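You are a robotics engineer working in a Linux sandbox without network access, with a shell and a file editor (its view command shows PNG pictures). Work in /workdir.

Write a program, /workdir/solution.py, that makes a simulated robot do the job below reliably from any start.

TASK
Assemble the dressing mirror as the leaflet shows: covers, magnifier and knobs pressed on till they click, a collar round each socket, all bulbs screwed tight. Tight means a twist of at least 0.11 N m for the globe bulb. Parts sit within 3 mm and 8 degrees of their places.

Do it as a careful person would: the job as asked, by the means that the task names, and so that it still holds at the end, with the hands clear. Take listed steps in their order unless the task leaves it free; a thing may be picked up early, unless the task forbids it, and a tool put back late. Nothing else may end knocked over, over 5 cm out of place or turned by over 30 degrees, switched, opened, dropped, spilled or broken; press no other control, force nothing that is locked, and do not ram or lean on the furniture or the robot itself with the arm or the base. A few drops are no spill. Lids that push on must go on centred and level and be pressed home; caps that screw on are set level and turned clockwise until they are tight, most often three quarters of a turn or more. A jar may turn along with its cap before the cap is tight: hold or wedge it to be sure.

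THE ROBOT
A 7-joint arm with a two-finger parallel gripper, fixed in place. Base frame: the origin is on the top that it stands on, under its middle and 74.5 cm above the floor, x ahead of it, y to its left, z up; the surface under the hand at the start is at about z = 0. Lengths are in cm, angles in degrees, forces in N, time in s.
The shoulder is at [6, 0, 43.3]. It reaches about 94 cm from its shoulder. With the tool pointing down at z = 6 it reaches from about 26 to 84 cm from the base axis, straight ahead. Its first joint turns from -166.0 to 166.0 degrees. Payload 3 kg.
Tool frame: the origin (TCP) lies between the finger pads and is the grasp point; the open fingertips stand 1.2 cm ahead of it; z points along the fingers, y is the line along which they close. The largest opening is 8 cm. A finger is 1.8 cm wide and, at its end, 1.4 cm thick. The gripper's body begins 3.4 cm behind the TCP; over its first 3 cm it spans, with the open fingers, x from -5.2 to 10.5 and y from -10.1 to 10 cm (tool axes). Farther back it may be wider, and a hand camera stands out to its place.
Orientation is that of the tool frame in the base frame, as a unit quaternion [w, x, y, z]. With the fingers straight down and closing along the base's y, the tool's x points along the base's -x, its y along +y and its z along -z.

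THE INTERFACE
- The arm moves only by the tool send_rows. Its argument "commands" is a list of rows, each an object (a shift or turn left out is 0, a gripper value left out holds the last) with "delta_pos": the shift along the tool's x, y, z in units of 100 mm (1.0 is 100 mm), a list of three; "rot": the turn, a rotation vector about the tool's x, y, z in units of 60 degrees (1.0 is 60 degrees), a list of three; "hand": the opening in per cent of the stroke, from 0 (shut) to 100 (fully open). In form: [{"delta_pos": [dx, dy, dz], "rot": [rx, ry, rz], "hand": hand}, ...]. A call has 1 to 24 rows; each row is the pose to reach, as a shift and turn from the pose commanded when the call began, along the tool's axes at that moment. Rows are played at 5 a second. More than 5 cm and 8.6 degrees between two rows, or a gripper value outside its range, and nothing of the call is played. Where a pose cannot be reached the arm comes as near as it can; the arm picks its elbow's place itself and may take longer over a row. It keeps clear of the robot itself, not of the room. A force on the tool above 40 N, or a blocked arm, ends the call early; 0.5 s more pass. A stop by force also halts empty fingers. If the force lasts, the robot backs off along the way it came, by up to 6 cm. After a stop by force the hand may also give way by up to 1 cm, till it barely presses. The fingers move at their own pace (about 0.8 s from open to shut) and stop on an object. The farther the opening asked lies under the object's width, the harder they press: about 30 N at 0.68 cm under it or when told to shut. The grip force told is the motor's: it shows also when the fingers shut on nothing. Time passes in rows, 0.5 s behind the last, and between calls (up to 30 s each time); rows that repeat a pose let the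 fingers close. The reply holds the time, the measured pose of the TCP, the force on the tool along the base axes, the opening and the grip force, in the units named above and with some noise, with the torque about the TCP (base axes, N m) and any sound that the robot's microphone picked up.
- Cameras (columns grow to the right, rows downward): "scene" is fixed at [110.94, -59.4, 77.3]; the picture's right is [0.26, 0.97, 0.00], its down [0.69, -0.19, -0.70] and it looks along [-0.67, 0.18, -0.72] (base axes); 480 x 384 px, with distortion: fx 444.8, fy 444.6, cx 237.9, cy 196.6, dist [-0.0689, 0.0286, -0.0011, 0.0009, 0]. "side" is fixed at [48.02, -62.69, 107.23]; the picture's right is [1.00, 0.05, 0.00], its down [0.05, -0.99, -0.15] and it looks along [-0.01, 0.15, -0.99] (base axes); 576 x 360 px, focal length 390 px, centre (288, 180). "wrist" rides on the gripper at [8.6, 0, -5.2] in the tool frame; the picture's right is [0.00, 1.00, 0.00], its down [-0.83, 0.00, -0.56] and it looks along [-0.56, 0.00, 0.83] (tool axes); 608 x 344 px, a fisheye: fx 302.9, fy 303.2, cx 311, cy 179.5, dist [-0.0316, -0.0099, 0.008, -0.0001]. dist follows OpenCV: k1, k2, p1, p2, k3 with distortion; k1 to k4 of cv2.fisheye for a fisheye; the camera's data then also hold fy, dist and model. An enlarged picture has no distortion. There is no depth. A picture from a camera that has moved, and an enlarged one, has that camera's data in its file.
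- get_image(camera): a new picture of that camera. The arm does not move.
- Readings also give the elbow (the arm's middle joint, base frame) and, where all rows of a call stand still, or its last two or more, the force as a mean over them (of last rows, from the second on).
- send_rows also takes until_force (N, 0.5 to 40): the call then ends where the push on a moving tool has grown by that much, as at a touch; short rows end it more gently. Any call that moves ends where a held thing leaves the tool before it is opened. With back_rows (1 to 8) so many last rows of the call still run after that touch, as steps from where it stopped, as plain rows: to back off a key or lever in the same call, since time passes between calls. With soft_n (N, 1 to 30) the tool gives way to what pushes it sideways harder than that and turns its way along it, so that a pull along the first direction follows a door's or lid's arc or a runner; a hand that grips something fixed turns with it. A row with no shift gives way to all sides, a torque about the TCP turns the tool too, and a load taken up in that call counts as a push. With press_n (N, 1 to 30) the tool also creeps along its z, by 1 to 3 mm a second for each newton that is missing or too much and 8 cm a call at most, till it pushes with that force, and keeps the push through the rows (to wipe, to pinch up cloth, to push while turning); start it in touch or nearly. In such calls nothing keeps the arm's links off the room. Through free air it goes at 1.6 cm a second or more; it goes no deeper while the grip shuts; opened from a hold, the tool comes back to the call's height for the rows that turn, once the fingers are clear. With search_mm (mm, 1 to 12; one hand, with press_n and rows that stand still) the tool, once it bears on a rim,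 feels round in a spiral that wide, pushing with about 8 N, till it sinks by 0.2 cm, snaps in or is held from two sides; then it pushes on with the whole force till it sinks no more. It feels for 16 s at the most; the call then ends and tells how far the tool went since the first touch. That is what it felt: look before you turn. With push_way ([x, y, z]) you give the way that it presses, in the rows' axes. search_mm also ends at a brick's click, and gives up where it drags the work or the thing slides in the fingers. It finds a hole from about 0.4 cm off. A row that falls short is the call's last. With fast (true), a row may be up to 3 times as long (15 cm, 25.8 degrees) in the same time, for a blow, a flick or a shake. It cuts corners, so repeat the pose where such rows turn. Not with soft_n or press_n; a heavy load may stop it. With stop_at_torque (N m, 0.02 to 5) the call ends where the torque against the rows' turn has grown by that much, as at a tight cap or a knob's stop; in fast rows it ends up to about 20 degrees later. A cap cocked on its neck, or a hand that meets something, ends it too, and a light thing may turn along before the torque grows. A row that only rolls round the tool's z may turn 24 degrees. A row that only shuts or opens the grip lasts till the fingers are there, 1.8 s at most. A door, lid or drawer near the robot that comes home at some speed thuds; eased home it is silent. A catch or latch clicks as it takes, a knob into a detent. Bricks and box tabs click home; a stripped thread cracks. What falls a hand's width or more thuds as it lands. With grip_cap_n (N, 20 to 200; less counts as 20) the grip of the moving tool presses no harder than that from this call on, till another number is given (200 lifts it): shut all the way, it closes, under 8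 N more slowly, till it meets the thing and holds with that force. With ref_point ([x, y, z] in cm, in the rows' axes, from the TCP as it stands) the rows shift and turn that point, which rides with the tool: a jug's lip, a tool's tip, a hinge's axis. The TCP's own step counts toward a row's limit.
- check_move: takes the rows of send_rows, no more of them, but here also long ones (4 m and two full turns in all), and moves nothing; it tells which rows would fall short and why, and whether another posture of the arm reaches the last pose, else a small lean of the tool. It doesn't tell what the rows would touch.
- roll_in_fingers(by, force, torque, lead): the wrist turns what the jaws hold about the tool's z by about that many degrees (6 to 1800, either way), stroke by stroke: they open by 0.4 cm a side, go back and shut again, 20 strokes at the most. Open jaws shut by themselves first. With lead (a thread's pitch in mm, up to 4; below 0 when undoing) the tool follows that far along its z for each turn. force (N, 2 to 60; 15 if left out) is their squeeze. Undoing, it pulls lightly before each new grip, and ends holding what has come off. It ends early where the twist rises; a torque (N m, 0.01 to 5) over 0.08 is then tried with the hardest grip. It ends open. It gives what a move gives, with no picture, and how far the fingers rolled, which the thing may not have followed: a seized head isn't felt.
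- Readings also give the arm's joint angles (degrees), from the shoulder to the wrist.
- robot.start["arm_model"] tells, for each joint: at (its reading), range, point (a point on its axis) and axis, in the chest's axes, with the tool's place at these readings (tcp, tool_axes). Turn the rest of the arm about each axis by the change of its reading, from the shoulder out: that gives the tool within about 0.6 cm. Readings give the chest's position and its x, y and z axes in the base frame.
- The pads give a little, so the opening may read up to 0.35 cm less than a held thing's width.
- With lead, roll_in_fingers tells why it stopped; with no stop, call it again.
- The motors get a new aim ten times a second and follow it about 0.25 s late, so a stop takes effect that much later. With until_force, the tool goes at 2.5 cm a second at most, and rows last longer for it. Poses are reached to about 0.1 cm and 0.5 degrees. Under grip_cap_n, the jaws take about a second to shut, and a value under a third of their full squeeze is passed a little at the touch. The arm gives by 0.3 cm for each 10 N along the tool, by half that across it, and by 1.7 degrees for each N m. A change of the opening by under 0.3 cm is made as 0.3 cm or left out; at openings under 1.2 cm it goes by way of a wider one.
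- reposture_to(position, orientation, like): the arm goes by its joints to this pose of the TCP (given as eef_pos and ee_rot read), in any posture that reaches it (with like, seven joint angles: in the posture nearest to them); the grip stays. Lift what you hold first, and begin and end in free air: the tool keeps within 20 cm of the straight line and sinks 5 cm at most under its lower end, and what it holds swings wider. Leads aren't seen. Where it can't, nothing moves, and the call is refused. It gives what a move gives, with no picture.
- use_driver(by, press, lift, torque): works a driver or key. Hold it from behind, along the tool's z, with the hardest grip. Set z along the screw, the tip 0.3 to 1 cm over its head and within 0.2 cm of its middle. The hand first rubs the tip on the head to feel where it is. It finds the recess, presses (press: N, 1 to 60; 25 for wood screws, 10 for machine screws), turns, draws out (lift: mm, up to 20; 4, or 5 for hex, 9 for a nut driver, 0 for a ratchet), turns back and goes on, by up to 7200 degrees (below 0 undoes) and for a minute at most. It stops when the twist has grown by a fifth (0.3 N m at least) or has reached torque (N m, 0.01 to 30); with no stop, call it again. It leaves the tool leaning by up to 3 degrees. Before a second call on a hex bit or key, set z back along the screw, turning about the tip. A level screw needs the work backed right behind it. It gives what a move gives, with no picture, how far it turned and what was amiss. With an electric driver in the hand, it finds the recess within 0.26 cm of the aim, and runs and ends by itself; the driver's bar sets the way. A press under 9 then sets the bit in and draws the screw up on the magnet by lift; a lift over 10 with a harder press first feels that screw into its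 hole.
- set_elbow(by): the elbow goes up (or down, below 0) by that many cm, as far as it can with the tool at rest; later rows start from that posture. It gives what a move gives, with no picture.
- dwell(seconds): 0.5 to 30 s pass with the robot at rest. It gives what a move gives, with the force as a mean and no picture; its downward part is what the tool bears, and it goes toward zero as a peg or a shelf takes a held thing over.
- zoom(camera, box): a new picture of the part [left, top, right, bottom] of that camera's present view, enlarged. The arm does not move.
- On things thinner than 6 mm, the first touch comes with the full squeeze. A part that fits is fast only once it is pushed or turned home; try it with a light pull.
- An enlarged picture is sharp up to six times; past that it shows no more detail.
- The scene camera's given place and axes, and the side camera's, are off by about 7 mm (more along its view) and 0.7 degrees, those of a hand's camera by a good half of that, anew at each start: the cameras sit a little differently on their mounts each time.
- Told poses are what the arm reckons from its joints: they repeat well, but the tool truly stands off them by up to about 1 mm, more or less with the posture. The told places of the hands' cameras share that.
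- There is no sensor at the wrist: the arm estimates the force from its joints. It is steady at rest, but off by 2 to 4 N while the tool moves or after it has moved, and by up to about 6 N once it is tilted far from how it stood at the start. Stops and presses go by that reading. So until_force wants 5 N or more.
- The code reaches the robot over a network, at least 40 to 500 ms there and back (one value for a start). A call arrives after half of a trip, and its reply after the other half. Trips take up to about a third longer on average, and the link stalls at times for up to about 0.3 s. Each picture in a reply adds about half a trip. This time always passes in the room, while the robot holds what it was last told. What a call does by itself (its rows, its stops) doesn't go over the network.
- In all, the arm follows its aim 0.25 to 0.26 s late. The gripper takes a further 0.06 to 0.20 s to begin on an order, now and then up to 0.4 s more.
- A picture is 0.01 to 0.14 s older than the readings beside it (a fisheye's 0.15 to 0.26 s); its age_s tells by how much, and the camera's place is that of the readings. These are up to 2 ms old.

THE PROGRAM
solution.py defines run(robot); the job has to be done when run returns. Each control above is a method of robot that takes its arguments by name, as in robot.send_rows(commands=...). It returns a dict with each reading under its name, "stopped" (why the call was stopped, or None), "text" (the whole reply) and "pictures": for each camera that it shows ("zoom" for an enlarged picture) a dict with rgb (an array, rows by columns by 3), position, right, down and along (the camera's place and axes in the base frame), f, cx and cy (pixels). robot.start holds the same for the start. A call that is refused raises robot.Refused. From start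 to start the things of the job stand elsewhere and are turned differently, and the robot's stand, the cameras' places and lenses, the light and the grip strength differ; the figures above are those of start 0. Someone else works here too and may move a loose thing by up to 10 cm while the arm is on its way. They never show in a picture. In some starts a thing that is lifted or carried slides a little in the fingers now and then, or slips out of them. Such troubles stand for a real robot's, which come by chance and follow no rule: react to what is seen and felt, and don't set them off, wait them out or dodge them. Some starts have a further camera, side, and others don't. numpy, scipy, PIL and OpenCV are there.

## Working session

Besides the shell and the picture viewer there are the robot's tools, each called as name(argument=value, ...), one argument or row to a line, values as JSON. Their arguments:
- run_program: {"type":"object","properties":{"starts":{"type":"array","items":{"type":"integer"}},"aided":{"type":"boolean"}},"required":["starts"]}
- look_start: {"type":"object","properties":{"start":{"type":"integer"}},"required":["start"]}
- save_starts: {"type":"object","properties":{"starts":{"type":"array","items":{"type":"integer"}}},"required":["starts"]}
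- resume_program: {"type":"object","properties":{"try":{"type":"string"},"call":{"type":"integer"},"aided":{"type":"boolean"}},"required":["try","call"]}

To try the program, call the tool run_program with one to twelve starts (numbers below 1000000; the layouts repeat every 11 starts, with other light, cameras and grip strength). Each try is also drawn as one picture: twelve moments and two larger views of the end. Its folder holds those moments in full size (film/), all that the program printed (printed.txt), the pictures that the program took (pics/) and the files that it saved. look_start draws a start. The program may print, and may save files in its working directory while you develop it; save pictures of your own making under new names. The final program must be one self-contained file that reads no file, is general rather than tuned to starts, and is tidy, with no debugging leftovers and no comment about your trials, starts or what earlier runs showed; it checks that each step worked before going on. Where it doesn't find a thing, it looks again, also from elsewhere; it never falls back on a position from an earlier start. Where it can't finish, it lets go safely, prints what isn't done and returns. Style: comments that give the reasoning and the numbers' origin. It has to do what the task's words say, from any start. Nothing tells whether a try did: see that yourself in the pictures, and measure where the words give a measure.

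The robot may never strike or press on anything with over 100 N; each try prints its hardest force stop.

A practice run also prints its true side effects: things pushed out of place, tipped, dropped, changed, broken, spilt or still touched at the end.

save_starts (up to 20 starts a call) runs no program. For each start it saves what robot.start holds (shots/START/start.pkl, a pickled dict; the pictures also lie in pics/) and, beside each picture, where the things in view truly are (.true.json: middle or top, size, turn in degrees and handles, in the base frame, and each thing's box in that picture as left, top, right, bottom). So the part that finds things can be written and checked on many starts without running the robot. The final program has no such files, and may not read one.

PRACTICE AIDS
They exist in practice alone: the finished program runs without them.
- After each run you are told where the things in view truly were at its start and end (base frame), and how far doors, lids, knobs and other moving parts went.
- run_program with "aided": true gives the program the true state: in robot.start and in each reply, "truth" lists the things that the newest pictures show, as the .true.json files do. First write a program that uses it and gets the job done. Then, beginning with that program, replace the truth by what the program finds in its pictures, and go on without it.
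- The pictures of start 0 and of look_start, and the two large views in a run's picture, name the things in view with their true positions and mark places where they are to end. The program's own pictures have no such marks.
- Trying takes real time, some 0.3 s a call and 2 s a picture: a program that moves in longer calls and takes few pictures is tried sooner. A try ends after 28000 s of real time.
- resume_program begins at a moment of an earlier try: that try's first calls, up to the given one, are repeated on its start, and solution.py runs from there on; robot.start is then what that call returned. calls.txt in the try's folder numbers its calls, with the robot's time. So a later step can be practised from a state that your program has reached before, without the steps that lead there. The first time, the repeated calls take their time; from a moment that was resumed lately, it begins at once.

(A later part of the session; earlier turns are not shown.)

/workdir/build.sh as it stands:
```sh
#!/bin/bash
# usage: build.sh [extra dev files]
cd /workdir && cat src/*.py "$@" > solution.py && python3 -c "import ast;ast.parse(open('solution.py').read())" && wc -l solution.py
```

```bash
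cd /workdir && cat src/d_cam.py src/e_see.py
```

```text
# ------------------------------------------------------------------------------------------ pictures

def project(picture, points):
    """Pixels (counted from the picture's corner) of base-frame points."""
    rel = np.asarray(points, float) - picture["position"]
    x, y, z = rel @ picture["right"], rel @ picture["down"], rel @ picture["along"]
    k = picture.get("dist")
    if picture.get("model") == "fisheye":
        radius = np.hypot(x, y) + 1e-9
        angle = np.minimum(np.arctan2(radius, z), 1.6)
        scale = angle * (1 + k[0] * angle ** 2 + k[1] * angle ** 4 + k[2] * angle ** 6 + k[3] * angle ** 8) / radius
        a, b = x * scale, y * scale
    else:
        a, b = x / np.maximum(z, 1e-2), y / np.maximum(z, 1e-2)
        if k is not None:
            square = np.minimum(a * a + b * b, 1.0)
            scale = 1 + k[0] * square + k[1] * square ** 2 + k[4] * square ** 3
            a, b = (a * scale + 2 * k[2] * a * b + k[3] * (square + 2 * a * a),
                    b * scale + 2 * k[3] * a * b + k[2] * (square + 2 * b * b))
    return np.stack([picture["cx"] + picture["f"] * a, picture["cy"] + picture.get("fy", picture["f"]) * b], -1)


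def in_view(picture, points):
    pixels = project(picture, points)
    return ((pixels > 0) & (pixels < picture["rgb"].shape[1::-1])).all(-1)


def camera_axes(picture):
    return np.stack([picture["right"], picture["down"], picture["along"]], 1)


def placed(picture, position, axes):
    return dict(picture, position=position, right=axes[:, 0], down=axes[:, 1], along=axes[:, 2])


def corrected(picture, error):
    """The picture with its camera shifted by error[:3] and turned by error[3:], in the camera's own axes."""
    axes = camera_axes(picture)
    turn = Rotation.from_rotvec(error[3:], degrees=True).as_matrix()
    return placed(picture, picture["position"] + axes @ error[:3], axes @ turn)


def box_corners(low, high):
    return np.array([[x, y, z] for x in (low[0], high[0]) for y in (low[1], high[1]) for z in (low[2], high[2])])


def ball_corners(middle, radius):
    return middle + radius * np.vstack([np.eye(3), -np.eye(3), box_corners([-0.6] * 3, [0.6] * 3)])


class Eyes:
    """The hand camera. Its enlarged pictures are sharper than the plain ones and free of distortion."""

    def __init__(self, robot, arm):
        self.robot, self.arm = robot, arm
        self.lens = robot.start["pictures"]["wrist"]
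        self.mount = arm.axes.T @ (self.lens["position"] - arm.point), arm.axes.T @ camera_axes(self.lens)
        self.error = np.zeros(6)        # how the camera truly sits, against what is told

    def view(self):
        """The camera's data for the plain picture that it would take now."""
        arm = self.arm
        return corrected(placed(self.lens, arm.point + arm.axes @ self.mount[0], arm.axes @ self.mount[1]), self.error)

    def told(self, points):
        """A picture that holds the points, as far as the camera sees them, with the camera's told place."""
        size = np.array(self.lens["rgb"].shape[1::-1])
        pixels = project(self.view(), points)
        low = np.clip(pixels.min(0), 0, size - 30).astype(int)
        high = np.clip(pixels.max(0), low + 30, size).astype(int)
        return dict(self.robot.zoom(camera="wrist", box=[*low.tolist(), *high.tolist()])["pictures"]["zoom"])

    def look(self, points):
        return corrected(self.told(points), self.error)


# ------------------------------------------------------------------------------------------ outlines

FAINT = 0.1         # a step in the tint's logarithm that counts as half an edge; grain stays well under it


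def outline(picture, contour, feet, axes, count):
    """For a turned shape at each of `feet`: `count` pixels round its outline, and the outward normals there."""
    heights, radii = np.array(contour.rings, np.float32).T
    middle, axes = heights.mean(), axes.astype(np.float32).reshape(-1, 1, 3)
    rays = (feet[:, None] + middle * axes - picture["position"]).astype(np.float32)
    distance = np.linalg.norm(rays, axis=-1, keepdims=True)
    rays /= distance
    right = unit(np.cross(picture["down"].astype(np.float32), rays))
    turns = (np.arange(count, dtype=np.float32)[:, None] + 0.5) / count

    def extents(normals):
        along = (normals * axes).sum(-1, keepdims=True)
        return along, (heights - middle) * along + radii * np.sqrt(np.maximum(1 - along ** 2, 0))

    if contour.shows == "flanks":
        normals = unit(np.cross(axes, rays)) * np.sign(turns - 0.5)
        points = feet[:, None] + (heights[0] + 2 * turns % 1 * np.ptp(heights)) * axes + radii[0] * normals
    else:
        # Each outline point is where a plane through the camera touches the shape.
        square = np.cos(2 * np.pi * turns) * right + np.sin(2 * np.pi * turns) * np.cross(rays, right)
        normals = unit(square - rays * extents(square)[1].max(-1, keepdims=True) / distance)
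        along, extent = extents(normals)
        ring = extent.argmax(-1)[..., None]
        points = feet[:, None] + heights[ring] * axes + radii[ring] * unit(normals - along * axes)
        if contour.shows == "tip":
            normals = normals * (along < 0.0)
    return project(picture, points), unit(normals @ camera_axes(picture)[:, :2].astype(np.float32))


def edges(picture, tint, blur):
    """The tint's gradients, scaled so that a clear edge counts nearly 1 on its crest whatever its contrast."""
    known = picture.setdefault("edges", {})
    if (tint, blur) not in known:
        logs = np.log(picture["rgb"].astype(np.float32) + 5.0) @ np.array(tint, np.float32).T
        logs = cv2.GaussianBlur(logs, (0, 0), blur) * (blur * math.sqrt(2 * math.pi) / 8)
        steps = np.dstack([cv2.Sobel(logs, -1, 1, 0), cv2.Sobel(logs, -1, 0, 1)])
        reach = 2 * round(2 * blur) + 1
        crest = cv2.dilate(np.linalg.norm(steps, axis=2), np.ones((reach, reach), np.uint8))
        known[tint, blur] = steps / (crest[..., None] + FAINT)
    return known[tint, blur]


def match(picture, kind, feet, blur, axes=UP, count=48):
    """How well the kind's outlines lie on the picture's edges at each of `feet`, up to 1; `blur` is in cm."""
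    scale = picture["f"] / max((feet.mean(0) - picture["position"]) @ picture["along"], 5.0)
    blur = max(round(2 * blur * scale) / 2, 1.0)
    total = 0.0
    for contour in kind.contours:
        pixels, normals = outline(picture, contour, feet, axes, count)
        steps = cv2.remap(edges(picture, contour.tint, blur), (pixels - 0.5).astype(np.float32), None, cv2.INTER_LINEAR)
        dx, dy = np.split(steps, 2, axis=-1)
        nx, ny = normals[..., :1], normals[..., 1:]
        across, along = dx * nx + dy * ny, np.linalg.norm(dx * ny - dy * nx, axis=-1)
        across = -contour.sign * across[..., 0] if contour.sign else np.linalg.norm(across, axis=-1)
        total += (across - along).mean(1)
    return total / len(kind.contours)


def grid(middle, half, step, yaw=0.0):
    count = math.ceil(half / step - 1e-6)
    x, y = np.meshgrid(*[step * np.arange(-count, count + 1)] * 2)
    return middle + np.stack([x, y, np.zeros_like(x)], -1) @ rot("z", yaw).T


def fit_map(picture, kind, feet, blur, axis=UP):
    """`match` over a large grid, piece by piece and only where the picture shows something."""
    flat = feet.reshape(-1, 3)
    fits = np.zeros(len(flat), np.float32)
    shown = np.flatnonzero(in_view(picture, flat + kind.middle * axis))
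    for first in range(0, len(shown), 6000):
        some = shown[first:first + 6000]
        fits[some] = match(picture, kind, flat[some], blur, axis, count=20)
    return fits.reshape(feet.shape[:2])


def locate(picture, kind, near, half):
    """The upright part of that kind that fits best within `half` of the foot `near`, at its height."""
    for step, blur in ((0.12, 0.1), (0.04, 0.04), (0.0125, 0.02)):
        feet = grid(near, half, step).reshape(-1, 3)
        fits = match(picture, kind, feet, blur)
        near, half = feet[fits.argmax()], 2 * step
    return Part(kind, near, float(fits.max()))


def candidates(picture, kind, feet):
    """The upright parts of that kind that the picture seems to show on a grid of feet 0.2 cm apart."""
    fits = fit_map(picture, kind, feet, 0.1)
    peaks = (fits == cv2.dilate(fits, np.ones((9, 9), np.uint8))) & (fits > 0.2)
    parts = [locate(picture, kind, foot, 0.2) for foot in feet[peaks][np.argsort(-fits[peaks])[:10]]]
    return [part for part in parts if part.fit > 0.28 and right_colour(picture, part)]


def refine(pictures, kind, poses, spread, blur=0.05):
    """The numbers, within about `spread` of zero, whose `poses` (feet and axes) fit best, and that fit.

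    Reflections make false optima, so the twelve best of each round breed the next. One picture tells depth only by
    size, so a slight pull keeps near zero whatever it leaves open.
    """
    random, best = np.random.default_rng(0), np.zeros((1, len(spread)))
    for share, sharper in ((0.7, 1.0), (0.2, 0.8), (0.1, 0.6), (0.04, 0.5)):
        parents = np.resize(best, (4000, len(spread)))
        tries = np.vstack([best, parents + share * spread * random.normal(size=parents.shape)])
        feet, axes = poses(tries)
        fits = np.mean([match(picture, kind, feet, blur * sharper, axes) for picture in pictures], 0)
        order = np.argsort(0.02 * np.linalg.norm(tries / spread, axis=1) - fits)
        best = tries[order[:12]]
    return best[0], float(fits[order[0]])


def polish(pictures, kind, part, reach, turn, blur):
    """The part, shifted by up to about `reach` and turned by up to about `turn` (radians), as it fits the pictures best."""
    def poses(values):
        axes = unit(part.axis + values[:, 3:] @ np.linalg.svd(part.axis[None])[2][1:])
        return part.middle + values[:, :3] - part.kind.middle * axes, axes

    values, fit = refine(pictures, kind, poses, vec(reach, reach, reach, turn, turn), blur)
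    feet, axes = poses(values[None])
    return Part(part.kind, feet[0], fit, axes[0])


def tumbled(picture, kind, ground):
    """The parts of that kind, in any attitude, that the picture seems to show over a grid of points 0.3 cm apart."""
    attitudes = [(axis, 0.0) for axis in spread_axes(30)] if kind is not BULB else [(UP, lift) for lift in (-0.5, 1.0, 2.5)]
    shape, feet, fits = Kind(kind.name, kind.contours[0]), [], []
    for axis, lift in attitudes:
        feet.append(ground + (kind.half_height(axis) + lift) * UP - kind.middle * axis)
        fits.append(fit_map(picture, shape, feet[-1], 0.15, axis))
    best, fits = np.argmax(fits, 0), np.max(fits, 0)
    peaks = np.argwhere((fits == cv2.dilate(fits, np.ones((9, 9), np.uint8))) & (fits > 0.25))
    return [Part(kind, feet[best[y, x]][y, x], float(fits[y, x]), attitudes[best[y, x]][0]) for y, x in peaks]


def spread_axes(step):
    """Directions from straight up to level, about `step` degrees apart."""
    return [rot("z", way) @ rot("y", tilt) @ UP for tilt in range(0, 91, step)
            for way in np.linspace(0, 360, max(round(360 * math.sin(math.radians(tilt)) / step), 1), endpoint=False)]


def right_colour(picture, part):
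    """Whether the top of a part is as it should be; collars and the magnifier are matched by colour anyway."""
    if part.kind in (COLLAR, MAGNIFIER):
        return True
    top = at_height(part.middle, part.top - 0.15)
    size = 2 * round(0.75 * picture["f"] / np.linalg.norm(top - picture["position"])) + 1
    patch = cv2.getRectSubPix(picture["rgb"], (size, size), project(picture, top).tolist()).reshape(-1, 3) + 5.0
    red, green, blue = np.median(patch, axis=0)
    # Wood, brass and cloth are over 0.5 from grey in log(red / blue); a camera's colour cast is about 0.1.
    # Chrome also glints with the lamps.
    return abs(math.log(red / blue)) < 0.4 and (part.kind is not COVER or patch[:, 1].max() > 1.3 * green + 40.0)


def hides(picture, one, other):
    """Whether the two parts cover much the same spot of the picture."""
    first, second = (unit(part.middle - picture["position"]) for part in (one, other))
    gap = np.linalg.norm(first - second) * np.linalg.norm(one.foot - picture["position"])
    return gap < 0.8 * (one.kind.radius + other.kind.radius)
```

```bash
cd /workdir && cat src/f_room.py
```

```text
# ------------------------------------------------------------------------------------------ the frame

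class Frame:
    """Where the mirror's frame lies, and what is fitted to it."""

    HALF = vec(13.5, 11.75)

    def __init__(self, place=(0.0, 0.0, 0.0)):
        self.place = np.array(place, float)     # x, y and yaw
        self.fitted = set()                     # pairs of a kind and a seat

    @property
    def yaw(self):
        return self.place[2]

    def point(self, local):
        return at_height(self.place, 0.0) + np.asarray(local, float) @ rot("z", self.yaw).T

    def local(self, points):
        return (points - at_height(self.place, 0.0)) @ rot("z", self.yaw)

    def top(self, points, margin=0.0):
        """The height of the frame or its glass under the points; 0 beside it."""
        local = self.local(points)[..., :2]
        on_frame = (np.abs(local) < self.HALF + margin).all(-1)
        on_glass = (np.abs(local - (0.0, 3.0)) < vec(7.5, 8.0) + margin).all(-1)
        return np.where(on_glass, GLASS_TOP, np.where(on_frame, FRAME_TOP, 0.0))

    def features(self):
        """Pairs of a kind and a seat for all that stands on the frame."""
        pegs = {(peg, seat) for peg, seats in STEPS.values() for seat in seats}
        return sorted(pegs | self.fitted, key=lambda feature: (feature[0].name, feature[1]))

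    def landmarks(self):
        """The features that show the frame's place clearly. Collars sit loosely, so their sockets' mouths count."""
        marks = [(STUD, seat) for seat in STUDS if (COVER, seat) not in self.fitted]
        marks += [(MAGNIFIER if (MAGNIFIER, seat) in self.fitted else BOSS, seat) for seat in BOSSES]
        marks += [(KNOB, seat) for seat in SHAFTS if (KNOB, seat) in self.fitted]
        for seat in SOCKETS:
            marks.append((BULB if (BULB, seat) in self.fitted else MOUTH if (COLLAR, seat) in self.fitted else SOCKET, seat))
        return marks

    def search(self, picture, middle, half, step=0.4):
        """The place within `half` of `middle` at which the landmarks fit the picture best, and their mean fit."""
        marks = [(kind, seat) for kind, seat in self.landmarks() if kind is not STUD]
        rim = math.ceil(15.0 / step)
        feet = grid(at_height(middle, FRAME_TOP), half + rim * step, step)
        size = len(feet) - 2 * rim
        maps = {kind: cv2.dilate(fit_map(picture, kind, feet, step / 2), np.ones((3, 3), np.uint8)) for kind, _ in marks}
        best = 0.0, self.place
        for yaw in range(0, 360, 2):
            shifts = np.round(np.array([seat for _, seat in marks]) @ rot("z", yaw).T / step).astype(int) + rim
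            fits = sum(maps[kind][y:y + size, x:x + size] for (kind, _), (x, y, _) in zip(marks, shifts)) / len(marks)
            row, column = np.unravel_index(fits.argmax(), fits.shape)
            if fits[row, column] > best[0]:
                best = float(fits[row, column]), vec(*feet[rim + row, rim + column, :2], yaw)
        return best

    def adjust(self, pictures, error, half, calibrate=False):
        """Fits the frame's place, and with `calibrate` the camera's error, to the landmarks in told pictures.

        Returns the camera's error and the number of sightings that agree with the result.
        """
        sightings = []
        for told in pictures:
            picture = corrected(told, error)
            for kind, seat in self.landmarks():
                middle = kind.middle * UP
                if in_view(picture, self.point(seat) + middle):
                    mark = locate(picture, kind, self.point(seat), half)
                    if mark.fit > 0.42:
                        sightings.append((told, seat + middle, project(picture, mark.foot + middle)))
        if len(sightings) < 2:
            return error, 0

        def misses(values):
            """In milliradians, which is about what a sighting is good to."""
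            frame, camera = Frame(values[:3]), values[3:] if calibrate else error
            return np.array([(project(corrected(told, camera), frame.point(local)) - pixel) * 1000.0 / told["f"]
                             for told, local, pixel in sightings])

        def costs(values):
            # The camera's mount is good to about 0.4 cm and 0.4 degrees; the frame's yaw to about half a degree.
            return np.concatenate([misses(values).ravel(), values[3:] / 0.4, [(values[2] - self.yaw) / 0.5]])

        first = np.concatenate([self.place, error if calibrate else []])
        values = least_squares(costs, first, loss="soft_l1", f_scale=1.5).x
        agreeing = int((np.linalg.norm(misses(values), axis=1) < 8.0).sum())
        if agreeing >= 2:
            self.place = values[:3]
        return (values[3:] if calibrate else error), agreeing


# ------------------------------------------------------------------------------------------ room to move

def sheet(x, y, z):
    """Points at most 0.8 cm apart on a rectangle; x and y are ranges."""
    xs, ys = (np.linspace(low, high, math.ceil((high - low) / 0.8) + 1) for low, high in (x, y))
    return np.array([[a, b, z] for a in xs for b in ys])


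# The hand's underside in the tool's axes, as it shows in the mirror: its body, a box on one side and the camera
# on the other. The wrist above it only matters beside tall things.
HAND = np.vstack([sheet((-2.2, 2.2), (-10.1, 10.1), -3.4), sheet((-5.2, -2.2), (-1.6, 1.6), -3.4),
                  sheet((7.0, 10.5), (-1.4, 1.4), -4.4), sheet((-3.2, 3.2), (-10.1, 10.1), -5.0)[::3],
                  sheet((-9.0, 9.0), (-9.0, 9.0), -14.0)[::7]])


def hand_points(opening):
    """A finger is 1.4 cm thick at its tip and 2.7 cm at its root."""
    finger = np.vstack([sheet((-0.9, 0.9), (opening / 2, opening / 2 + thickness), z)
                        for thickness, z in ((1.4, FINGERTIP), (1.8, 0.0), (2.3, -1.2), (2.7, -2.4))])
    return np.vstack([HAND, finger, finger * (1.0, -1.0, 1.0)])


class Room:
    """How high things stand around the frame."""

    def __init__(self, frame):
        self.frame = frame
        self.backdrop = Frame(frame.place)      # the leaflet stays where it is when the frame is moved
        self.loose = []                         # parts that are still to be fitted
        self.holes = []                         # where bulbs stand or stood in the tray

    def fixed(self):
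        return [Part(kind, self.frame.point(seat)) for kind, seat in self.frame.features()]

    def without(self, foot):
        return [part for part in self.loose if apart(part.foot, foot) > 1.0]

    def ground(self, points):
        """The height at which a loose part would most likely stand."""
        return np.maximum(self.frame.top(points), BOARD_TOP)

    def heights(self, points, margin, without=None):
        """The top of what stands within `margin` of each point, leaving out what stands at `without`."""
        heights = self.frame.top(points, margin)
        for hole in self.holes:
            heights = np.maximum(heights, TRAY_TOP * (np.hypot(*(points - hole)[:, :2].T) < 6.0 + margin))
        for part in self.loose + self.fixed():
            if without is None or apart(part.foot, without) > 1.0:
                out = np.maximum(np.hypot(*(points - part.middle)[:, :2].T) - margin, 0.0)
                top = part.top
                if part.kind is BULB:
                    top = top - GLOBE + np.sqrt(np.maximum(GLOBE ** 2 - out ** 2, 0.0))
                heights = np.maximum(heights, top * (out < part.kind.radius))
        # The leaflet is 26 cm high and leans back by 30 degrees from about 8 cm behind the frame.
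        x, y, _ = self.backdrop.local(points).T
        leaflet = np.clip((y + margin - Frame.HALF[1] - 7.5) * math.sqrt(3.0), 0.0, 27.0) * (np.abs(x) < 25.0) * (y < 42.0)
        stand = 10.0 * (points[:, 0] < 16.5 + margin) * (np.abs(points[:, 1] - 5.0) < 17.5 + margin)
        return np.maximum(heights, np.maximum(leaflet, stand))

    def clearance(self, pose, shape, margin, without=None):
        """By how much the points `shape`, which ride with the tool, stay above everything."""
        points = pose.point + shape @ pose.axes.T
        return float((points[:, 2] - self.heights(points, margin, without)).min())
```

```bash
cd /workdir && cat src/g_job.py; cat dev/log.py
```

```text
# ------------------------------------------------------------------------------------------ the job

@dataclass
class Grip:
    """How a part sits in the fingers."""
    kind: Kind
    foot: np.ndarray        # in the tool's axes
    lean: float             # the tool's lean at which the part stands upright

    @classmethod
    def planned(cls, kind, lean):
        up = tool_axes(0.0, lean).T @ UP
        if kind is BULB:    # by the globe's middle; leaning, nearer the pads' ends, which adds reach
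            return cls(kind, vec(0.3 * lean, 0.0, 0.5 * abs(lean)) / 40.0 - GLOBE_HEIGHT * up, lean)
        # Low on its side, but so that the fingertips stay off the frame when it is pressed home.
        return cls(kind, vec(0.0, 0.0, FINGERTIP + (0.35 if kind is COVER else 0.45) - kind.middle) - kind.middle * up, lean)

    def pose(self, foot, yaw, tilt=0.0):
        """The tool's pose that has the part's foot there, tilted towards `yaw` by so much."""
        return Pose(foot - tool_axes(yaw, self.lean + tilt) @ self.foot, yaw, self.lean + tilt)

    def points(self):
        """The part's underside in the tool's axes."""
        rings = ((0.0, 0.7),) + GLOBE_RINGS[:7:3] if self.kind is BULB else ((0.0, self.kind.radius),)
        points = np.array([radius * heading(turn) + height * UP for height, radius in rings for turn in range(0, 360, 30)])
        return self.foot + points @ tool_axes(0.0, self.lean)


class Job:
    ATTEMPTS = 6
    TURNS = (0, 90, -90, 45, -45, 135, -135, 20, -20, 70, -70, 110, -110, 160, -160, 180)    # from the frame's yaw
    INNER, OUTER = 33.0, 75.0       # between these radii round the shoulder the upright hand is free at any height used

    def __init__(self, robot):
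        self.robot = robot
        self.arm = Arm(robot)
        self.eyes = Eyes(robot, self.arm)
        self.frame = Frame()
        self.room = None
        self.grip = None
        self.source = None          # the held part as it lay, and the yaw and tilt with which it was taken
        self.mistaken = []          # parts that a survey showed and a closer look did not

    # ---- moving

    def yaws(self, point):
        """Yaws for the hand at that point, the handiest first, that leave joint 7 well inside its range."""
        return [self.frame.yaw + turn for turn in self.TURNS if -172 < last_joint(point, self.frame.yaw + turn) < 92]

    def route(self, goal, opening=None):
        """Up, across and down, as low as is clear: what slips out of the fingers should not fall far."""
        start = self.arm.aim
        stops = [start, goal]
        if apart(start.point, goal.point) > 8.0 or abs(wrap(start.yaw - goal.yaw)) > 10.0:
            # The hand has no room to turn beside the robot's stand.
            stops[1:1] = [pose.shifted(heading(bearing(pose.point)) * (self.INNER - apart(pose.point, SHOULDER)))
                          for pose in stops if apart(pose.point, SHOULDER) < self.INNER]
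        shape = hand_points(max(opening or 0.0, self.arm.width))
        if self.grip:
            shape = np.vstack([shape, self.grip.points()])
        legs = list(zip(stops, stops[1:]))
        floor = max(pose.point[2] - self.room.clearance(pose, shape, 1.0)
                    for leg in legs for pose in [leg[0]] + between(*leg, 1.5, arc=True)) + 0.9
        stops = [pose.raised_to(max(pose.point[2], floor)) for pose in stops]
        poses = between(start, stops[0], 3.0) + stops[:1]
        for leg in zip(stops, stops[1:]):
            poses += between(*leg, 4.0, arc=True)
        return poses + stops[-1:] + between(stops[-1], goal, 2.0)

    def travel(self, goal, opening=None):
        if self.arm.go(self.route(goal, opening), opening):
            raise Trouble("the arm was stopped on its way")

    def can_travel(self, goal, *onward):
        """Whether the arm reaches all of the way to `goal`, and the poses `onward` from there."""
        poses = self.route(goal)
        return self.arm.reaches(*poses[::-math.ceil(len(poses) / 18)][::-1], *onward)

    def over(self, point, z, yaw):
        """The upright hand over the point, or as near to that as it reaches."""
        short = max(apart(point, SHOULDER) - self.OUTER, 0.0)
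        return Pose(at_height(point - short * heading(bearing(point)), z), yaw)

    def overlook(self, spot):
        """Goes where the camera, which sees from straight down to 50 degrees ahead, has 16 cm round the spot in view."""
        for back in (8.0, 14.0):
            for yaw in self.yaws(spot):
                pose = self.over(spot - back * heading(yaw), 26.0, yaw)
                if self.room.clearance(pose, hand_points(FULL_OPENING), 2.0) > 2.0 and self.can_travel(pose):
                    self.travel(pose, None if self.grip else FULL_OPENING)
                    return True
        return False

    # ---- looking

    def frame_guesses(self):
        """Places for the frame: from the fixed cameras first, then from a sweep with the hand camera."""
        for camera in ("scene", "side"):
            if camera in self.robot.start["pictures"]:
                yield self.frame.search(dict(self.robot.start["pictures"][camera]), vec(20.0, 0.0, 0.0), 70.0)
        for turn in (0, -35, 35, -70, 70, -105, 105):
            spot = at_height(SHOULDER + 55.0 * heading(turn), 0.0)
            self.arm.go(between(self.arm.aim, self.arm.aim.raised_to(40.0), 4.0))
            self.arm.go(between(self.arm.aim, Pose(spot - 12.0 * heading(turn) + 40.0 * UP, turn), 4.0, arc=True))
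            yield self.frame.search(self.eyes.look(ball_corners(spot, 30.0)), spot, 25.0)

    def refind_frame(self, half):
        """Looks for the frame from above, up to `half` from where it was thought to be."""
        middle = self.frame.point((0.0, 0.0, FRAME_TOP))
        if not self.overlook(middle):
            return False
        told = self.eyes.told(ball_corners(middle, 14.0 + half))
        fit, place = self.frame.search(corrected(told, self.eyes.error), middle, half)
        if fit < 0.35:
            return False
        self.frame.place = place
        return self.frame.adjust([told], self.eyes.error, 1.0)[1] >= 4

    def frame_picture(self):
        marks = self.frame.point([seat for _, seat in self.frame.landmarks()])
        shown = marks[in_view(self.eyes.view(), marks + UP)]
        return self.eyes.told(np.vstack([ball_corners(mark + UP, 2.5) for mark in (shown if len(shown) else marks)]))

    def find_frame(self):
        # The hand may start just over the leaflet.
        self.arm.move(self.arm.aim.raised_to(max(self.arm.point[2], 35.0)), FULL_OPENING)
        for fit, place in self.frame_guesses():
            if fit > 0.33:
                self.frame.place = place
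                self.room = Room(self.frame)
                self.arm.go(between(self.arm.aim, Pose(self.frame.point((-8.0, 0.0, 35.0)), place[2]), 4.0, arc=True))
                if self.refind_frame(14.0):
                    return
        raise Trouble("the frame was not found")

    def calibrate(self):
        """Views with the hand turned opposite ways part the camera's error from the frame's place."""
        pictures = [self.frame_picture()]
        for x, y, z, turn in ((0, -3, 18, 90), (10.5, 0, 12, 0), (0, 3, 15, -90), (-10.5, 0, 12, 0)):
            pose = Pose(self.frame.point((x, y, z)), self.frame.yaw + turn)
            if pose.yaw in self.yaws(pose.point) and self.can_travel(pose):
                self.travel(pose)
                pictures.append(self.frame_picture())
        error = self.eyes.error
        for half in (1.4, 0.4):
            error, agreeing = self.frame.adjust(pictures, error, half, calibrate=True)
        if agreeing < 16:
            raise Trouble("the views of the frame do not agree")
        self.eyes.error = error

    def missing(self, kind):
        return [seat for seat in STEPS[kind][1] if (kind, seat) not in self.frame.fitted]

    def survey(self, spot):
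        """Renews the list of loose parts within 16 cm of the spot, from four enlarged pictures."""
        if not self.overlook(spot):
            return
        room, yaw, seen = self.room, self.arm.aim.yaw, []
        for turn in (45, 135, 225, 315):
            middle = at_height(spot + 11.3 * heading(yaw + turn), BOARD_TOP)
            picture = self.eyes.look(middle + box_corners((-10.5, -10.5, 0.0), (10.5, 10.5, 6.0)) @ rot("z", yaw).T)
            feet = grid(middle, 8.4, 0.2, yaw)
            feet[..., 2] = room.ground(feet)
            seen += [part for kind in STEPS if self.missing(kind) for part in candidates(picture, kind, feet)]
        room.loose = [part for part in room.loose if np.abs((part.foot - spot) @ rot("z", yaw))[:2].max() > 16.0]
        # A collar's hole looks like a knob or a cover, so the kinds that are surest claim their spots first.
        for kind in (MAGNIFIER, COLLAR, KNOB, BULB, COVER):
            for part in sorted((part for part in seen if part.kind is kind), key=lambda part: -part.fit):
                if not (any(hides(picture, part, other) for other in room.loose + room.fixed())
                        or any(other.kind is kind and apart(part.foot, other.foot) < 0.8 for other in self.mistaken)):
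                    room.loose.append(part)
            surplus = sorted((part for part in room.loose if part.kind is kind), key=lambda part: -part.fit)
            room.loose = [part for part in room.loose if part not in surplus[len(self.missing(kind)):]]
        room.holes += [part.foot for part in room.loose if part.kind is BULB]

    def find(self, kind):
        """The next loose part of that kind; bulbs nearest first, so that the leaning hand has room behind it."""
        end = 1.0 if kind is BULB else -1.0
        spots = [self.frame.point((end * x, y, 0.0))
                 for x, y in ((30, -12), (30, 12), (0, 0), (48, 0), (0, -24), (30, -30), (-28, 0), (0, 22))]
        for index, spot in enumerate(spots + [None]):
            parts = [part for part in self.room.loose if part.kind is kind]
            if len(parts) >= (len(self.missing(kind)) if index < 2 else 1):
                return min(parts, key=lambda part: (part.tries, apart(part.foot, SHOULDER) if kind is BULB else -part.fit))
            if spot is not None:
                self.survey(spot)
        self.mistaken = []
        raise Trouble(f"no loose {kind.name} is to be seen")

    def close_up(self, part):
        """The part measured from near by. Its size in the picture tells which surface it stands on."""
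        picture = self.eyes.look(ball_corners(part.foot + part.kind.middle * UP, part.kind.radius + 2.5))
        levels = [part.foot[2]] if part.foot[2] > BOARD_TOP or part.kind is BULB else [BOARD_TOP, TABLE_TOP]
        return max((locate(picture, part.kind, at_height(part.foot, z), 1.5) for z in levels), key=lambda found: found.fit)

    def check_grip(self):
        """Measures how the part now sits in the fingers: it may have slid or turned between the pads."""
        grip, arm = self.grip, self.arm
        kind, pivot = (BARE_BULB, GLOBE_HEIGHT) if grip.kind is BULB else (grip.kind, grip.kind.height * 0.7)
        middle = (grip.foot + pivot * tool_axes(0.0, grip.lean).T @ UP) * (1.0, 0.0, 1.0)

        def in_tool(values):
            """Feet and axes for shifts along the tool's axes, and turns about its y and x."""
            lean, roll = np.radians(grip.lean + values[:, 3]), np.radians(values[:, 4])
            axes = np.stack([-np.sin(lean) * np.cos(roll), np.sin(roll), -np.cos(lean) * np.cos(roll)], 1)
            return middle + values[:, :3] - pivot * axes, axes

        def in_room(values):
            feet, axes = in_tool(values)
            return arm.point + feet @ arm.axes.T, axes @ arm.axes.T

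        picture = self.eyes.look(ball_corners(arm.point + arm.axes @ (middle + grip.foot) / 2, kind.radius + kind.height / 2 + 1))
        roll = 2.5 if kind is BARE_BULB else 0.5        # flat pads keep a cylinder from rolling, but not a globe
        _, unmoved = refine([picture], kind, in_room, vec(0.07, 0.06, 0.07, 1.0, roll / 4))
        values, moved = refine([picture], kind, in_room, vec(0.35, 0.06, 0.4, 4.0, roll))
        self.note_grip(picture, values, (unmoved, moved))
        # The picture's own errors reach 0.15 cm, so the grip as taken stands unless another fits clearly better.
        if moved > max(unmoved + 0.06, 0.3):
            self.grip = Grip(grip.kind, in_tool(values[None])[0][0], grip.lean + values[3])

    def note_grip(self, *_):
        pass

    # ---- picking up and letting go

    def grasps(self, part):
        """Yaws, leans and tilts (towards the yaw) with which the fingers close across the part's axis, the best first."""
        if part.tilt > 5.0:
            way = math.degrees(math.atan2(-part.axis[1], -part.axis[0]))
            options = [(way + turn, lean, tilt) for turn, tilt in ((0.0, part.tilt), (180.0, -part.tilt))
                       for lean in range(-40, 41, 5) if abs(lean - tilt) < (46.0 if part.kind is BULB else 75.0)]
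            return sorted(options, key=lambda option: abs(option[1] - option[2]))
        options = [(yaw, 0.0, 0.0) for yaw in self.yaws(part.foot) if apart(part.foot, SHOULDER) < 78.0]
        if part.kind is BULB:       # beyond the upright hand's reach it is taken leaning
            options += [(bearing(part.foot) + turn, lean, 0.0) for lean in (15.0, 25.0, 33.0, 40.0) for turn in (0, 12, -12)]
        return options

    def plan_grasp(self, part, opening):
        """A grip, its yaw and its tilt, within reach and with room for the hand; None if there is none."""
        out = heading(bearing(part.foot))
        for spare in (1.0, 0.0):        # the arm is coarse at either end of its reach, so keep some in hand if possible
            for yaw, lean, tilt in self.grasps(part):
                grip = Grip.planned(part.kind, lean - tilt)
                pose = grip.pose(part.foot, yaw, tilt)
                if (self.room.clearance(pose, hand_points(opening), 0.3, without=part.foot) > 0.1
                        and self.can_travel(self.over(part.middle, part.top + 6.0, yaw), pose.shifted(5.0 * UP),
                                            pose.shifted(spare * out), pose.shifted(-spare * out), pose)):
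                    return grip, yaw, tilt
        return None

    def fetch(self, kind):
        arm, opening = self.arm, 2 * kind.radius + 1.2
        part = self.find(kind)
        part.tries += 1
        plan = self.plan_grasp(part, opening)
        self.travel(self.over(part.middle, part.top + 6.0, plan[1] if plan else self.yaws(part.foot)[0]), FULL_OPENING)
        found = self.close_up(part)
        if found.fit < 0.33:
            self.room.loose.remove(part)
            self.mistaken.append(part)
            self.survey(part.foot)
            raise Trouble(f"the {kind.name} is not where it was seen")
        part.foot, part.axis = found.foot, found.axis
        plan = self.plan_grasp(part, opening)
        if not plan:
            raise Trouble(f"the fingers cannot get at the {kind.name}")
        grip, yaw, tilt = plan
        pose = grip.pose(part.foot, yaw, tilt)
        self.travel(pose.shifted((part.top - part.middle[2] + 3.0) * UP), opening)
        if arm.creep(pose, step=0.5):
            raise Trouble(f"the fingers were stopped short of the {kind.name}")
        self.room.loose.remove(part)
        arm.set_opening(0.0, grip_cap_n=25 if kind is BULB else 40)
        self.grip = Grip(kind, arm.axes.T @ (part.foot - arm.point) * (1.0, 0.0, 1.0), grip.lean)
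        self.source = part, yaw, tilt
        if not self.holding() or arm.move(arm.aim.shifted(3.0 * UP), step=0.75) or not self.holding():
            raise Trouble(f"the {kind.name} is not in the fingers")

    def holding(self):
        """The pads give, so the opening reads 0.1 to 0.2 cm under the part's width."""
        return self.grip is not None and -0.4 < self.arm.width - 2 * self.grip.kind.radius < 0.1

    def release(self):
        """Opens just enough to leave the part alone."""
        self.arm.set_opening(2 * self.grip.kind.radius + 1.0)
        self.grip = None

    def rise(self, by=6.0):
        self.arm.move(self.arm.aim.shifted(by * UP), step=2.0)

    def let_go(self):
        """After a mishap: lays a held part back as it was, and lifts the hand clear."""
        if self.holding():
            part, yaw, tilt = self.source
            self.travel(self.grip.pose(part.foot + 4.5 * UP, yaw, tilt))
            self.check_grip()
            pose = self.grip.pose(part.foot, yaw, tilt)
            self.arm.move(pose.shifted(4.0 * UP))
            self.arm.creep(pose.shifted(-1.0 * UP))
            self.room.loose.append(part)
        if self.grip:
            self.release()
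        self.rise()

    def recover(self):
        lost = self.grip is not None and not self.holding()
        self.let_go()
        spot = self.arm.point
        if abs(self.arm.joints[2]) > 30.0:
            self.travel(Pose(self.frame.point((0.0, -5.0, 34.0)), self.frame.yaw))
            self.arm.straighten()
        if lost:
            self.survey(spot)

    # ---- fitting

    def hover(self, seat, height, yaw):
        """Brings the upright hand over a seat and measures the frame from there: it may have been shifted."""
        for _ in range(3):
            self.travel(Pose(self.frame.point(seat) + height * UP, yaw), None if self.grip else FULL_OPENING)
            if self.frame.adjust([self.frame_picture()], self.eyes.error, 0.6)[1] >= 2:
                return
            if not self.refind_frame(14.0):
                break
        raise Trouble("the frame is not where it was")

    def place_yaw(self, seat):
        foot, shape = self.frame.point(seat), hand_points(2 * self.grip.kind.radius + 1.0)
        for yaw in self.yaws(foot):
            pose = self.grip.pose(foot, yaw)
            if self.room.clearance(pose, shape, 0.25, without=foot) > 0.15 and self.can_travel(pose.shifted(5.0 * UP), pose):
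                return yaw
        raise Trouble(f"there is no room for the fingers at the {self.grip.kind.name}'s place")

    def line_up(self, seat):
        """Brings the held part over its peg, measuring both on the spot. Returns the pose that seats it."""
        yaw = self.place_yaw(seat)
        self.hover(seat, 4.5 + np.linalg.norm(self.grip.foot), yaw)
        self.travel(self.grip.pose(self.frame.point(seat) + 4.5 * UP, yaw))
        self.check_grip()
        pose = self.grip.pose(self.frame.point(seat), yaw)
        if self.arm.move(pose.shifted(3.5 * UP), step=0.8) or not self.holding():
            raise Trouble(f"the {self.grip.kind.name} did not get over its place")
        return pose

    def lower(self, seat):
        """Lowers the held part onto its peg and presses it, if it is one that clicks. Returns whether it went on."""
        arm, kind = self.arm, self.grip.kind
        pose = self.line_up(seat)
        rest = pose.point[2] + RESTS[kind]
        arm.snapped = False
        if arm.creep(pose.shifted(-0.15 * UP), step=0.25, force=6.0) not in ("", "touch"):
            raise Trouble(f"the {kind.name} was stopped short of its place")
        if rest + 0.2 < arm.point[2] < pose.point[2] + STEPS[kind][0].height + 0.5:     # it stands on the rim
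            arm.feel_around(0.4)
        if not self.holding() or abs(arm.point[2] - rest) > 0.5:
            return arm.snapped
        if kind in (COLLAR, BULB):
            return True
        arm.press_till_snap(lowest=pose.point[2] - 0.3)
        return arm.snapped

    def put(self, seat):
        kind = self.grip.kind
        for _ in range(2):
            if self.lower(seat):
                return self.release()
            self.rise(3.0)
            if not self.holding():
                break
        raise Trouble(f"the {kind.name} does not go onto its {STEPS[kind][0].name}")

    def screw(self, seat, height):
        """Turns a bulb that stands in its socket, that far over its place, till it is tight."""
        arm, home = self.arm, self.frame.point(seat) + GLOBE_HEIGHT * UP
        # With the fingers open round the globe, the hand can come upright about its middle.
        if arm.move(Pose(home + height * UP, arm.aim.yaw), 2 * GLOBE + 1.0, step=0.5):
            raise Trouble("the hand was stopped at the bulb")
        for _ in range(4):
            # The hand follows the thread down, so its height tells the turns that are left.
            turns = (arm.point[2] - home[2] + 0.2) / PITCH
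            if turns < 0.2:
                break
            # The torque asked is well over the 0.11 N m needed, because its reading is only good to 0.08.
            reply = arm.read(self.robot.roll_in_fingers(by=min(360 * turns, 1800), force=15, torque=0.3, lead=10 * PITCH))
            arm.adopt()
            if "torque asked" in (reply["stopped"] or ""):
                return
        raise Trouble("the bulb does not get tight")

    def inspect(self, kind, seat):
        """How far over its place a part of that kind is seen on the peg; None if there is none."""
        peg = MOUTH if kind is BULB else STEPS[kind][0]
        for yaw in [self.arm.aim.yaw] + self.yaws(self.frame.point(seat))[:3]:
            self.hover(seat, kind.height + 6.0, yaw)
            foot = self.frame.point(seat)
            picture = self.eyes.look(ball_corners(foot + kind.middle * UP, kind.radius + 2.0))
            shift, fit = refine([picture], kind.on_glass() if seat in STUDS else kind,
                                lambda shifts: (foot + shifts, UP), vec(0.15, 0.15, 0.5))
            self.note_seat(kind, shift, fit, picture, foot)
            if fit > 0.33 and apart(shift, (0.0, 0.0)) < 0.4:
                return float(shift[2])
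            if locate(picture, peg, foot, 0.3).fit > 0.45:
                return None
        # Something covers the peg. If it has clicked or got tight, it is the part.
        return 0.0 if (kind, seat) in self.frame.fitted else None

    def note_seat(self, *_):
        pass

    def mount(self, kind, seat, height):
        """Makes a part fast on the seat. `height` is that of one that has already come to lie on the peg, or None."""
        foot = self.frame.point(seat)
        if height is None or kind is not BULB:
            if height is not None:
                if kind is COLLAR and height < 0.5:
                    return
                self.room.loose = [Part(kind, foot + height * UP)] + self.room.without(foot)
            self.fetch(kind)
            self.put(seat)
            height = RESTS[kind]
        else:
            self.travel(Pose(foot + (height + GLOBE_HEIGHT + 4.0) * UP, self.arm.aim.yaw))
        if kind is BULB:
            self.room.loose = self.room.without(foot)
            self.screw(seat, height)
        self.rise()

    def fit(self, kind, seat):
        """Fits one part and checks it. After a mishap it goes on from what the seat shows."""
        for attempt in range(self.ATTEMPTS):
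            try:
                if attempt:
                    self.recover()
                if seat in self.missing(kind):
                    self.mount(kind, seat, self.inspect(kind, seat) if attempt else None)
                    self.frame.fitted.add((kind, seat))
                height = self.inspect(kind, seat)
                if height is not None and (height < 0.5 or kind not in (COLLAR, BULB)):
                    return
                self.frame.fitted.remove((kind, seat))
                raise Trouble(f"the {kind.name} is not in its place")
            except Trouble as trouble:
                print(f"Trying again: {trouble}.")
        raise Trouble(f"a {kind.name} could not be fitted")

    def assemble(self):
        self.find_frame()
        self.calibrate()
        for x in (28.0, -28.0):     # the bulbs' tray lies off one end of the frame, the small parts off the other
            self.survey(self.frame.point((x, 0.0, 0.0)))
        for kind in STEPS:
            for seat in self.missing(kind):
                self.fit(kind, seat)


def run(robot):
    job = Job(robot)
    for stage in (job.assemble, job.let_go):
        try:
            stage()
        except (Trouble, robot.Refused) as trouble:
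            print(f"Stopped: {trouble}.")
    left = [f"{len(job.missing(kind))} x {kind.name}" for kind in STEPS if job.missing(kind)]
    print("Not fitted: " + ", ".join(left) if left else "The mirror is assembled.")


# ---- development log (not part of the final program)
import pickle, time, traceback
np.set_printoptions(precision=2, suppress=True, linewidth=200)
LOG = open("log.txt", "w"); KEPT = []; LAST = {}
SKIP = ("t","eef_pos","ee_rot","force","mean force","ft_torque","width","finger_force","joint angles","elbow","chest position","chest axes","stopped","joints allow a turn about the tool's z of")
def log(*a):
    print(f"{LAST.get('t', 0):6.1f} #{LAST.get('n', 0)}", *a, file=LOG, flush=True)
def keep(tag, picture, **more):
    p = {k: v for k, v in picture.items() if k not in ("edges", "rgb")}
    KEPT.append(dict(p, jpg=cv2.imencode(".png", picture["rgb"])[1].tobytes(), tag=tag, t=LAST.get("t"), **more))
class Spy:
    def __init__(s, robot): s.r = robot; s.start = robot.start; s.Refused = robot.Refused
    def __getattr__(s, name):
        def call(**kw):
            out = getattr(s.r, name)(**kw); LAST["n"] = LAST.get("n", 0) + 1
            if "t" in out: LAST["t"] = out["t"]
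            if "joint angles" in out: LAST["r"] = out
            opts = {k: v for k, v in kw.items() if k not in ("commands", "push_way", "box", "camera")}
            if name == "check_move":
                if "fall short" in out["text"]: log("   check:", out["text"][:110].replace("\n", " "))
            elif name != "zoom" and (opts or out.get("stopped") or out.get("heard") not in (None, "snap") or "out of reach" in out["text"]):
                log("   ", name[:4], opts, "p", np.array(out["eef_pos"]), "F", np.array(out["force"]), "w", out["width"], "ff", out["finger_force"],
                    out.get("heard") or "", (out.get("stopped") or "").replace("the force on the tool changed by as much as was asked; the commanded pose now lies on the row's line, as far along as the tool got", "TOUCH")[:150], "SHORT" if "out of reach" in out["text"] else "",
                    " | ".join(l for l in out["text"].split("\n") if l.split(":")[0] not in SKIP) if name == "roll_in_fingers" or "search_mm" in kw else "")
            return out
        return call
def wrap_method(cls, name, after):
    old = getattr(cls, name)
    def new(self, *a, **k):
        out = old(self, *a, **k); after(self, out, *a, **k); return out
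    setattr(cls, name, new)
wrap_method(Frame, "search", lambda s, o, *a, **k: log("search", round(o[0], 2), o[1]))
wrap_method(Frame, "adjust", lambda s, o, p, *a, **k: log("adjust", s.place, o[1], o[0] if k else ""))
wrap_method(Job, "survey", lambda s, o, spot: log("survey", spot[:2], " ".join(f"{p.kind.name[:3]}{p.fit*100:.0f}" + ("" if p.foot[2] < 1 else "^") for p in s.room.loose)))
wrap_method(Job, "close_up", lambda s, o, p: log("close", p.kind.name, o.foot, round(o.fit, 2), "moved", (o.foot - p.foot)))
wrap_method(Job, "plan_grasp", lambda s, o, p, *a: log("PLAN", p.kind.name, "r", round(apart(p.foot, SHOULDER), 1), *(("lean", round(o[0].lean), "turn", round(wrap(o[1] - s.frame.yaw)), "tilt", round(o[2])) if o else ("NONE",))))
wrap_method(Job, "fetch", lambda s, o, k: log("held", s.grip.foot, "joints", np.round(LAST["r"]["joint angles"])))
wrap_method(Job, "line_up", lambda s, o, seat: log("lined", seat, "turn", round(o.yaw - s.frame.yaw), "lean", round(o.lean, 1), "seat pose", o.point, "off", (s.arm.point - o.point)[:2], "joints", np.round(LAST["r"]["joint angles"])))
def note_grip(s, picture, values, fit):
    log("grip", values, np.round(fit, 2), "SLID" if fit[1] > max(0.3, fit[0] + 0.06) else ""); keep("grip", picture, kind=s.grip.kind.name, foot=s.grip.foot, lean=s.grip.lean, point=s.arm.point, axes=s.arm.axes, values=values)
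Job.note_grip = note_grip
def note_seat(s, kind, shift, fit, picture, foot):
    log("seated", kind.name, shift, round(fit, 2)); keep("seat", picture, kind=kind.name, foot=foot, shift=shift, fit=fit)
Job.note_seat = note_seat
_pts = Arm.press_till_snap
def press_till_snap(s, lowest):
    trace, old = [], s.play
    def play(*a, **k):
        out = old(*a, **k); trace.append(f"{s.point[2] - lowest - 0.3:.2f}/{s.load:.0f}{'*' * s.snapped}"); return out
    s.play = play; _pts(s, lowest); del s.play
    log("pressed", " ".join(trace), "F", np.array(LAST["r"]["force"]))
Arm.press_till_snap = press_till_snap
_print = print
def print(*a, **k):
    _print(*a, **k)
    if "file" not in k: log("PRINT", *a)
_run = run
def run(robot):
    t0 = time.time()
    try:
        _run(Spy(robot))
    except Exception:
        print(traceback.format_exc()[-900:])
    pickle.dump(KEPT, open("kept.pkl", "wb"))
    print("real", round(time.time() - t0), "sim", LAST.get("t"))
```

```bash
cd /workdir && ./build.sh dev/log.py
```

```text
1250 solution.py
```

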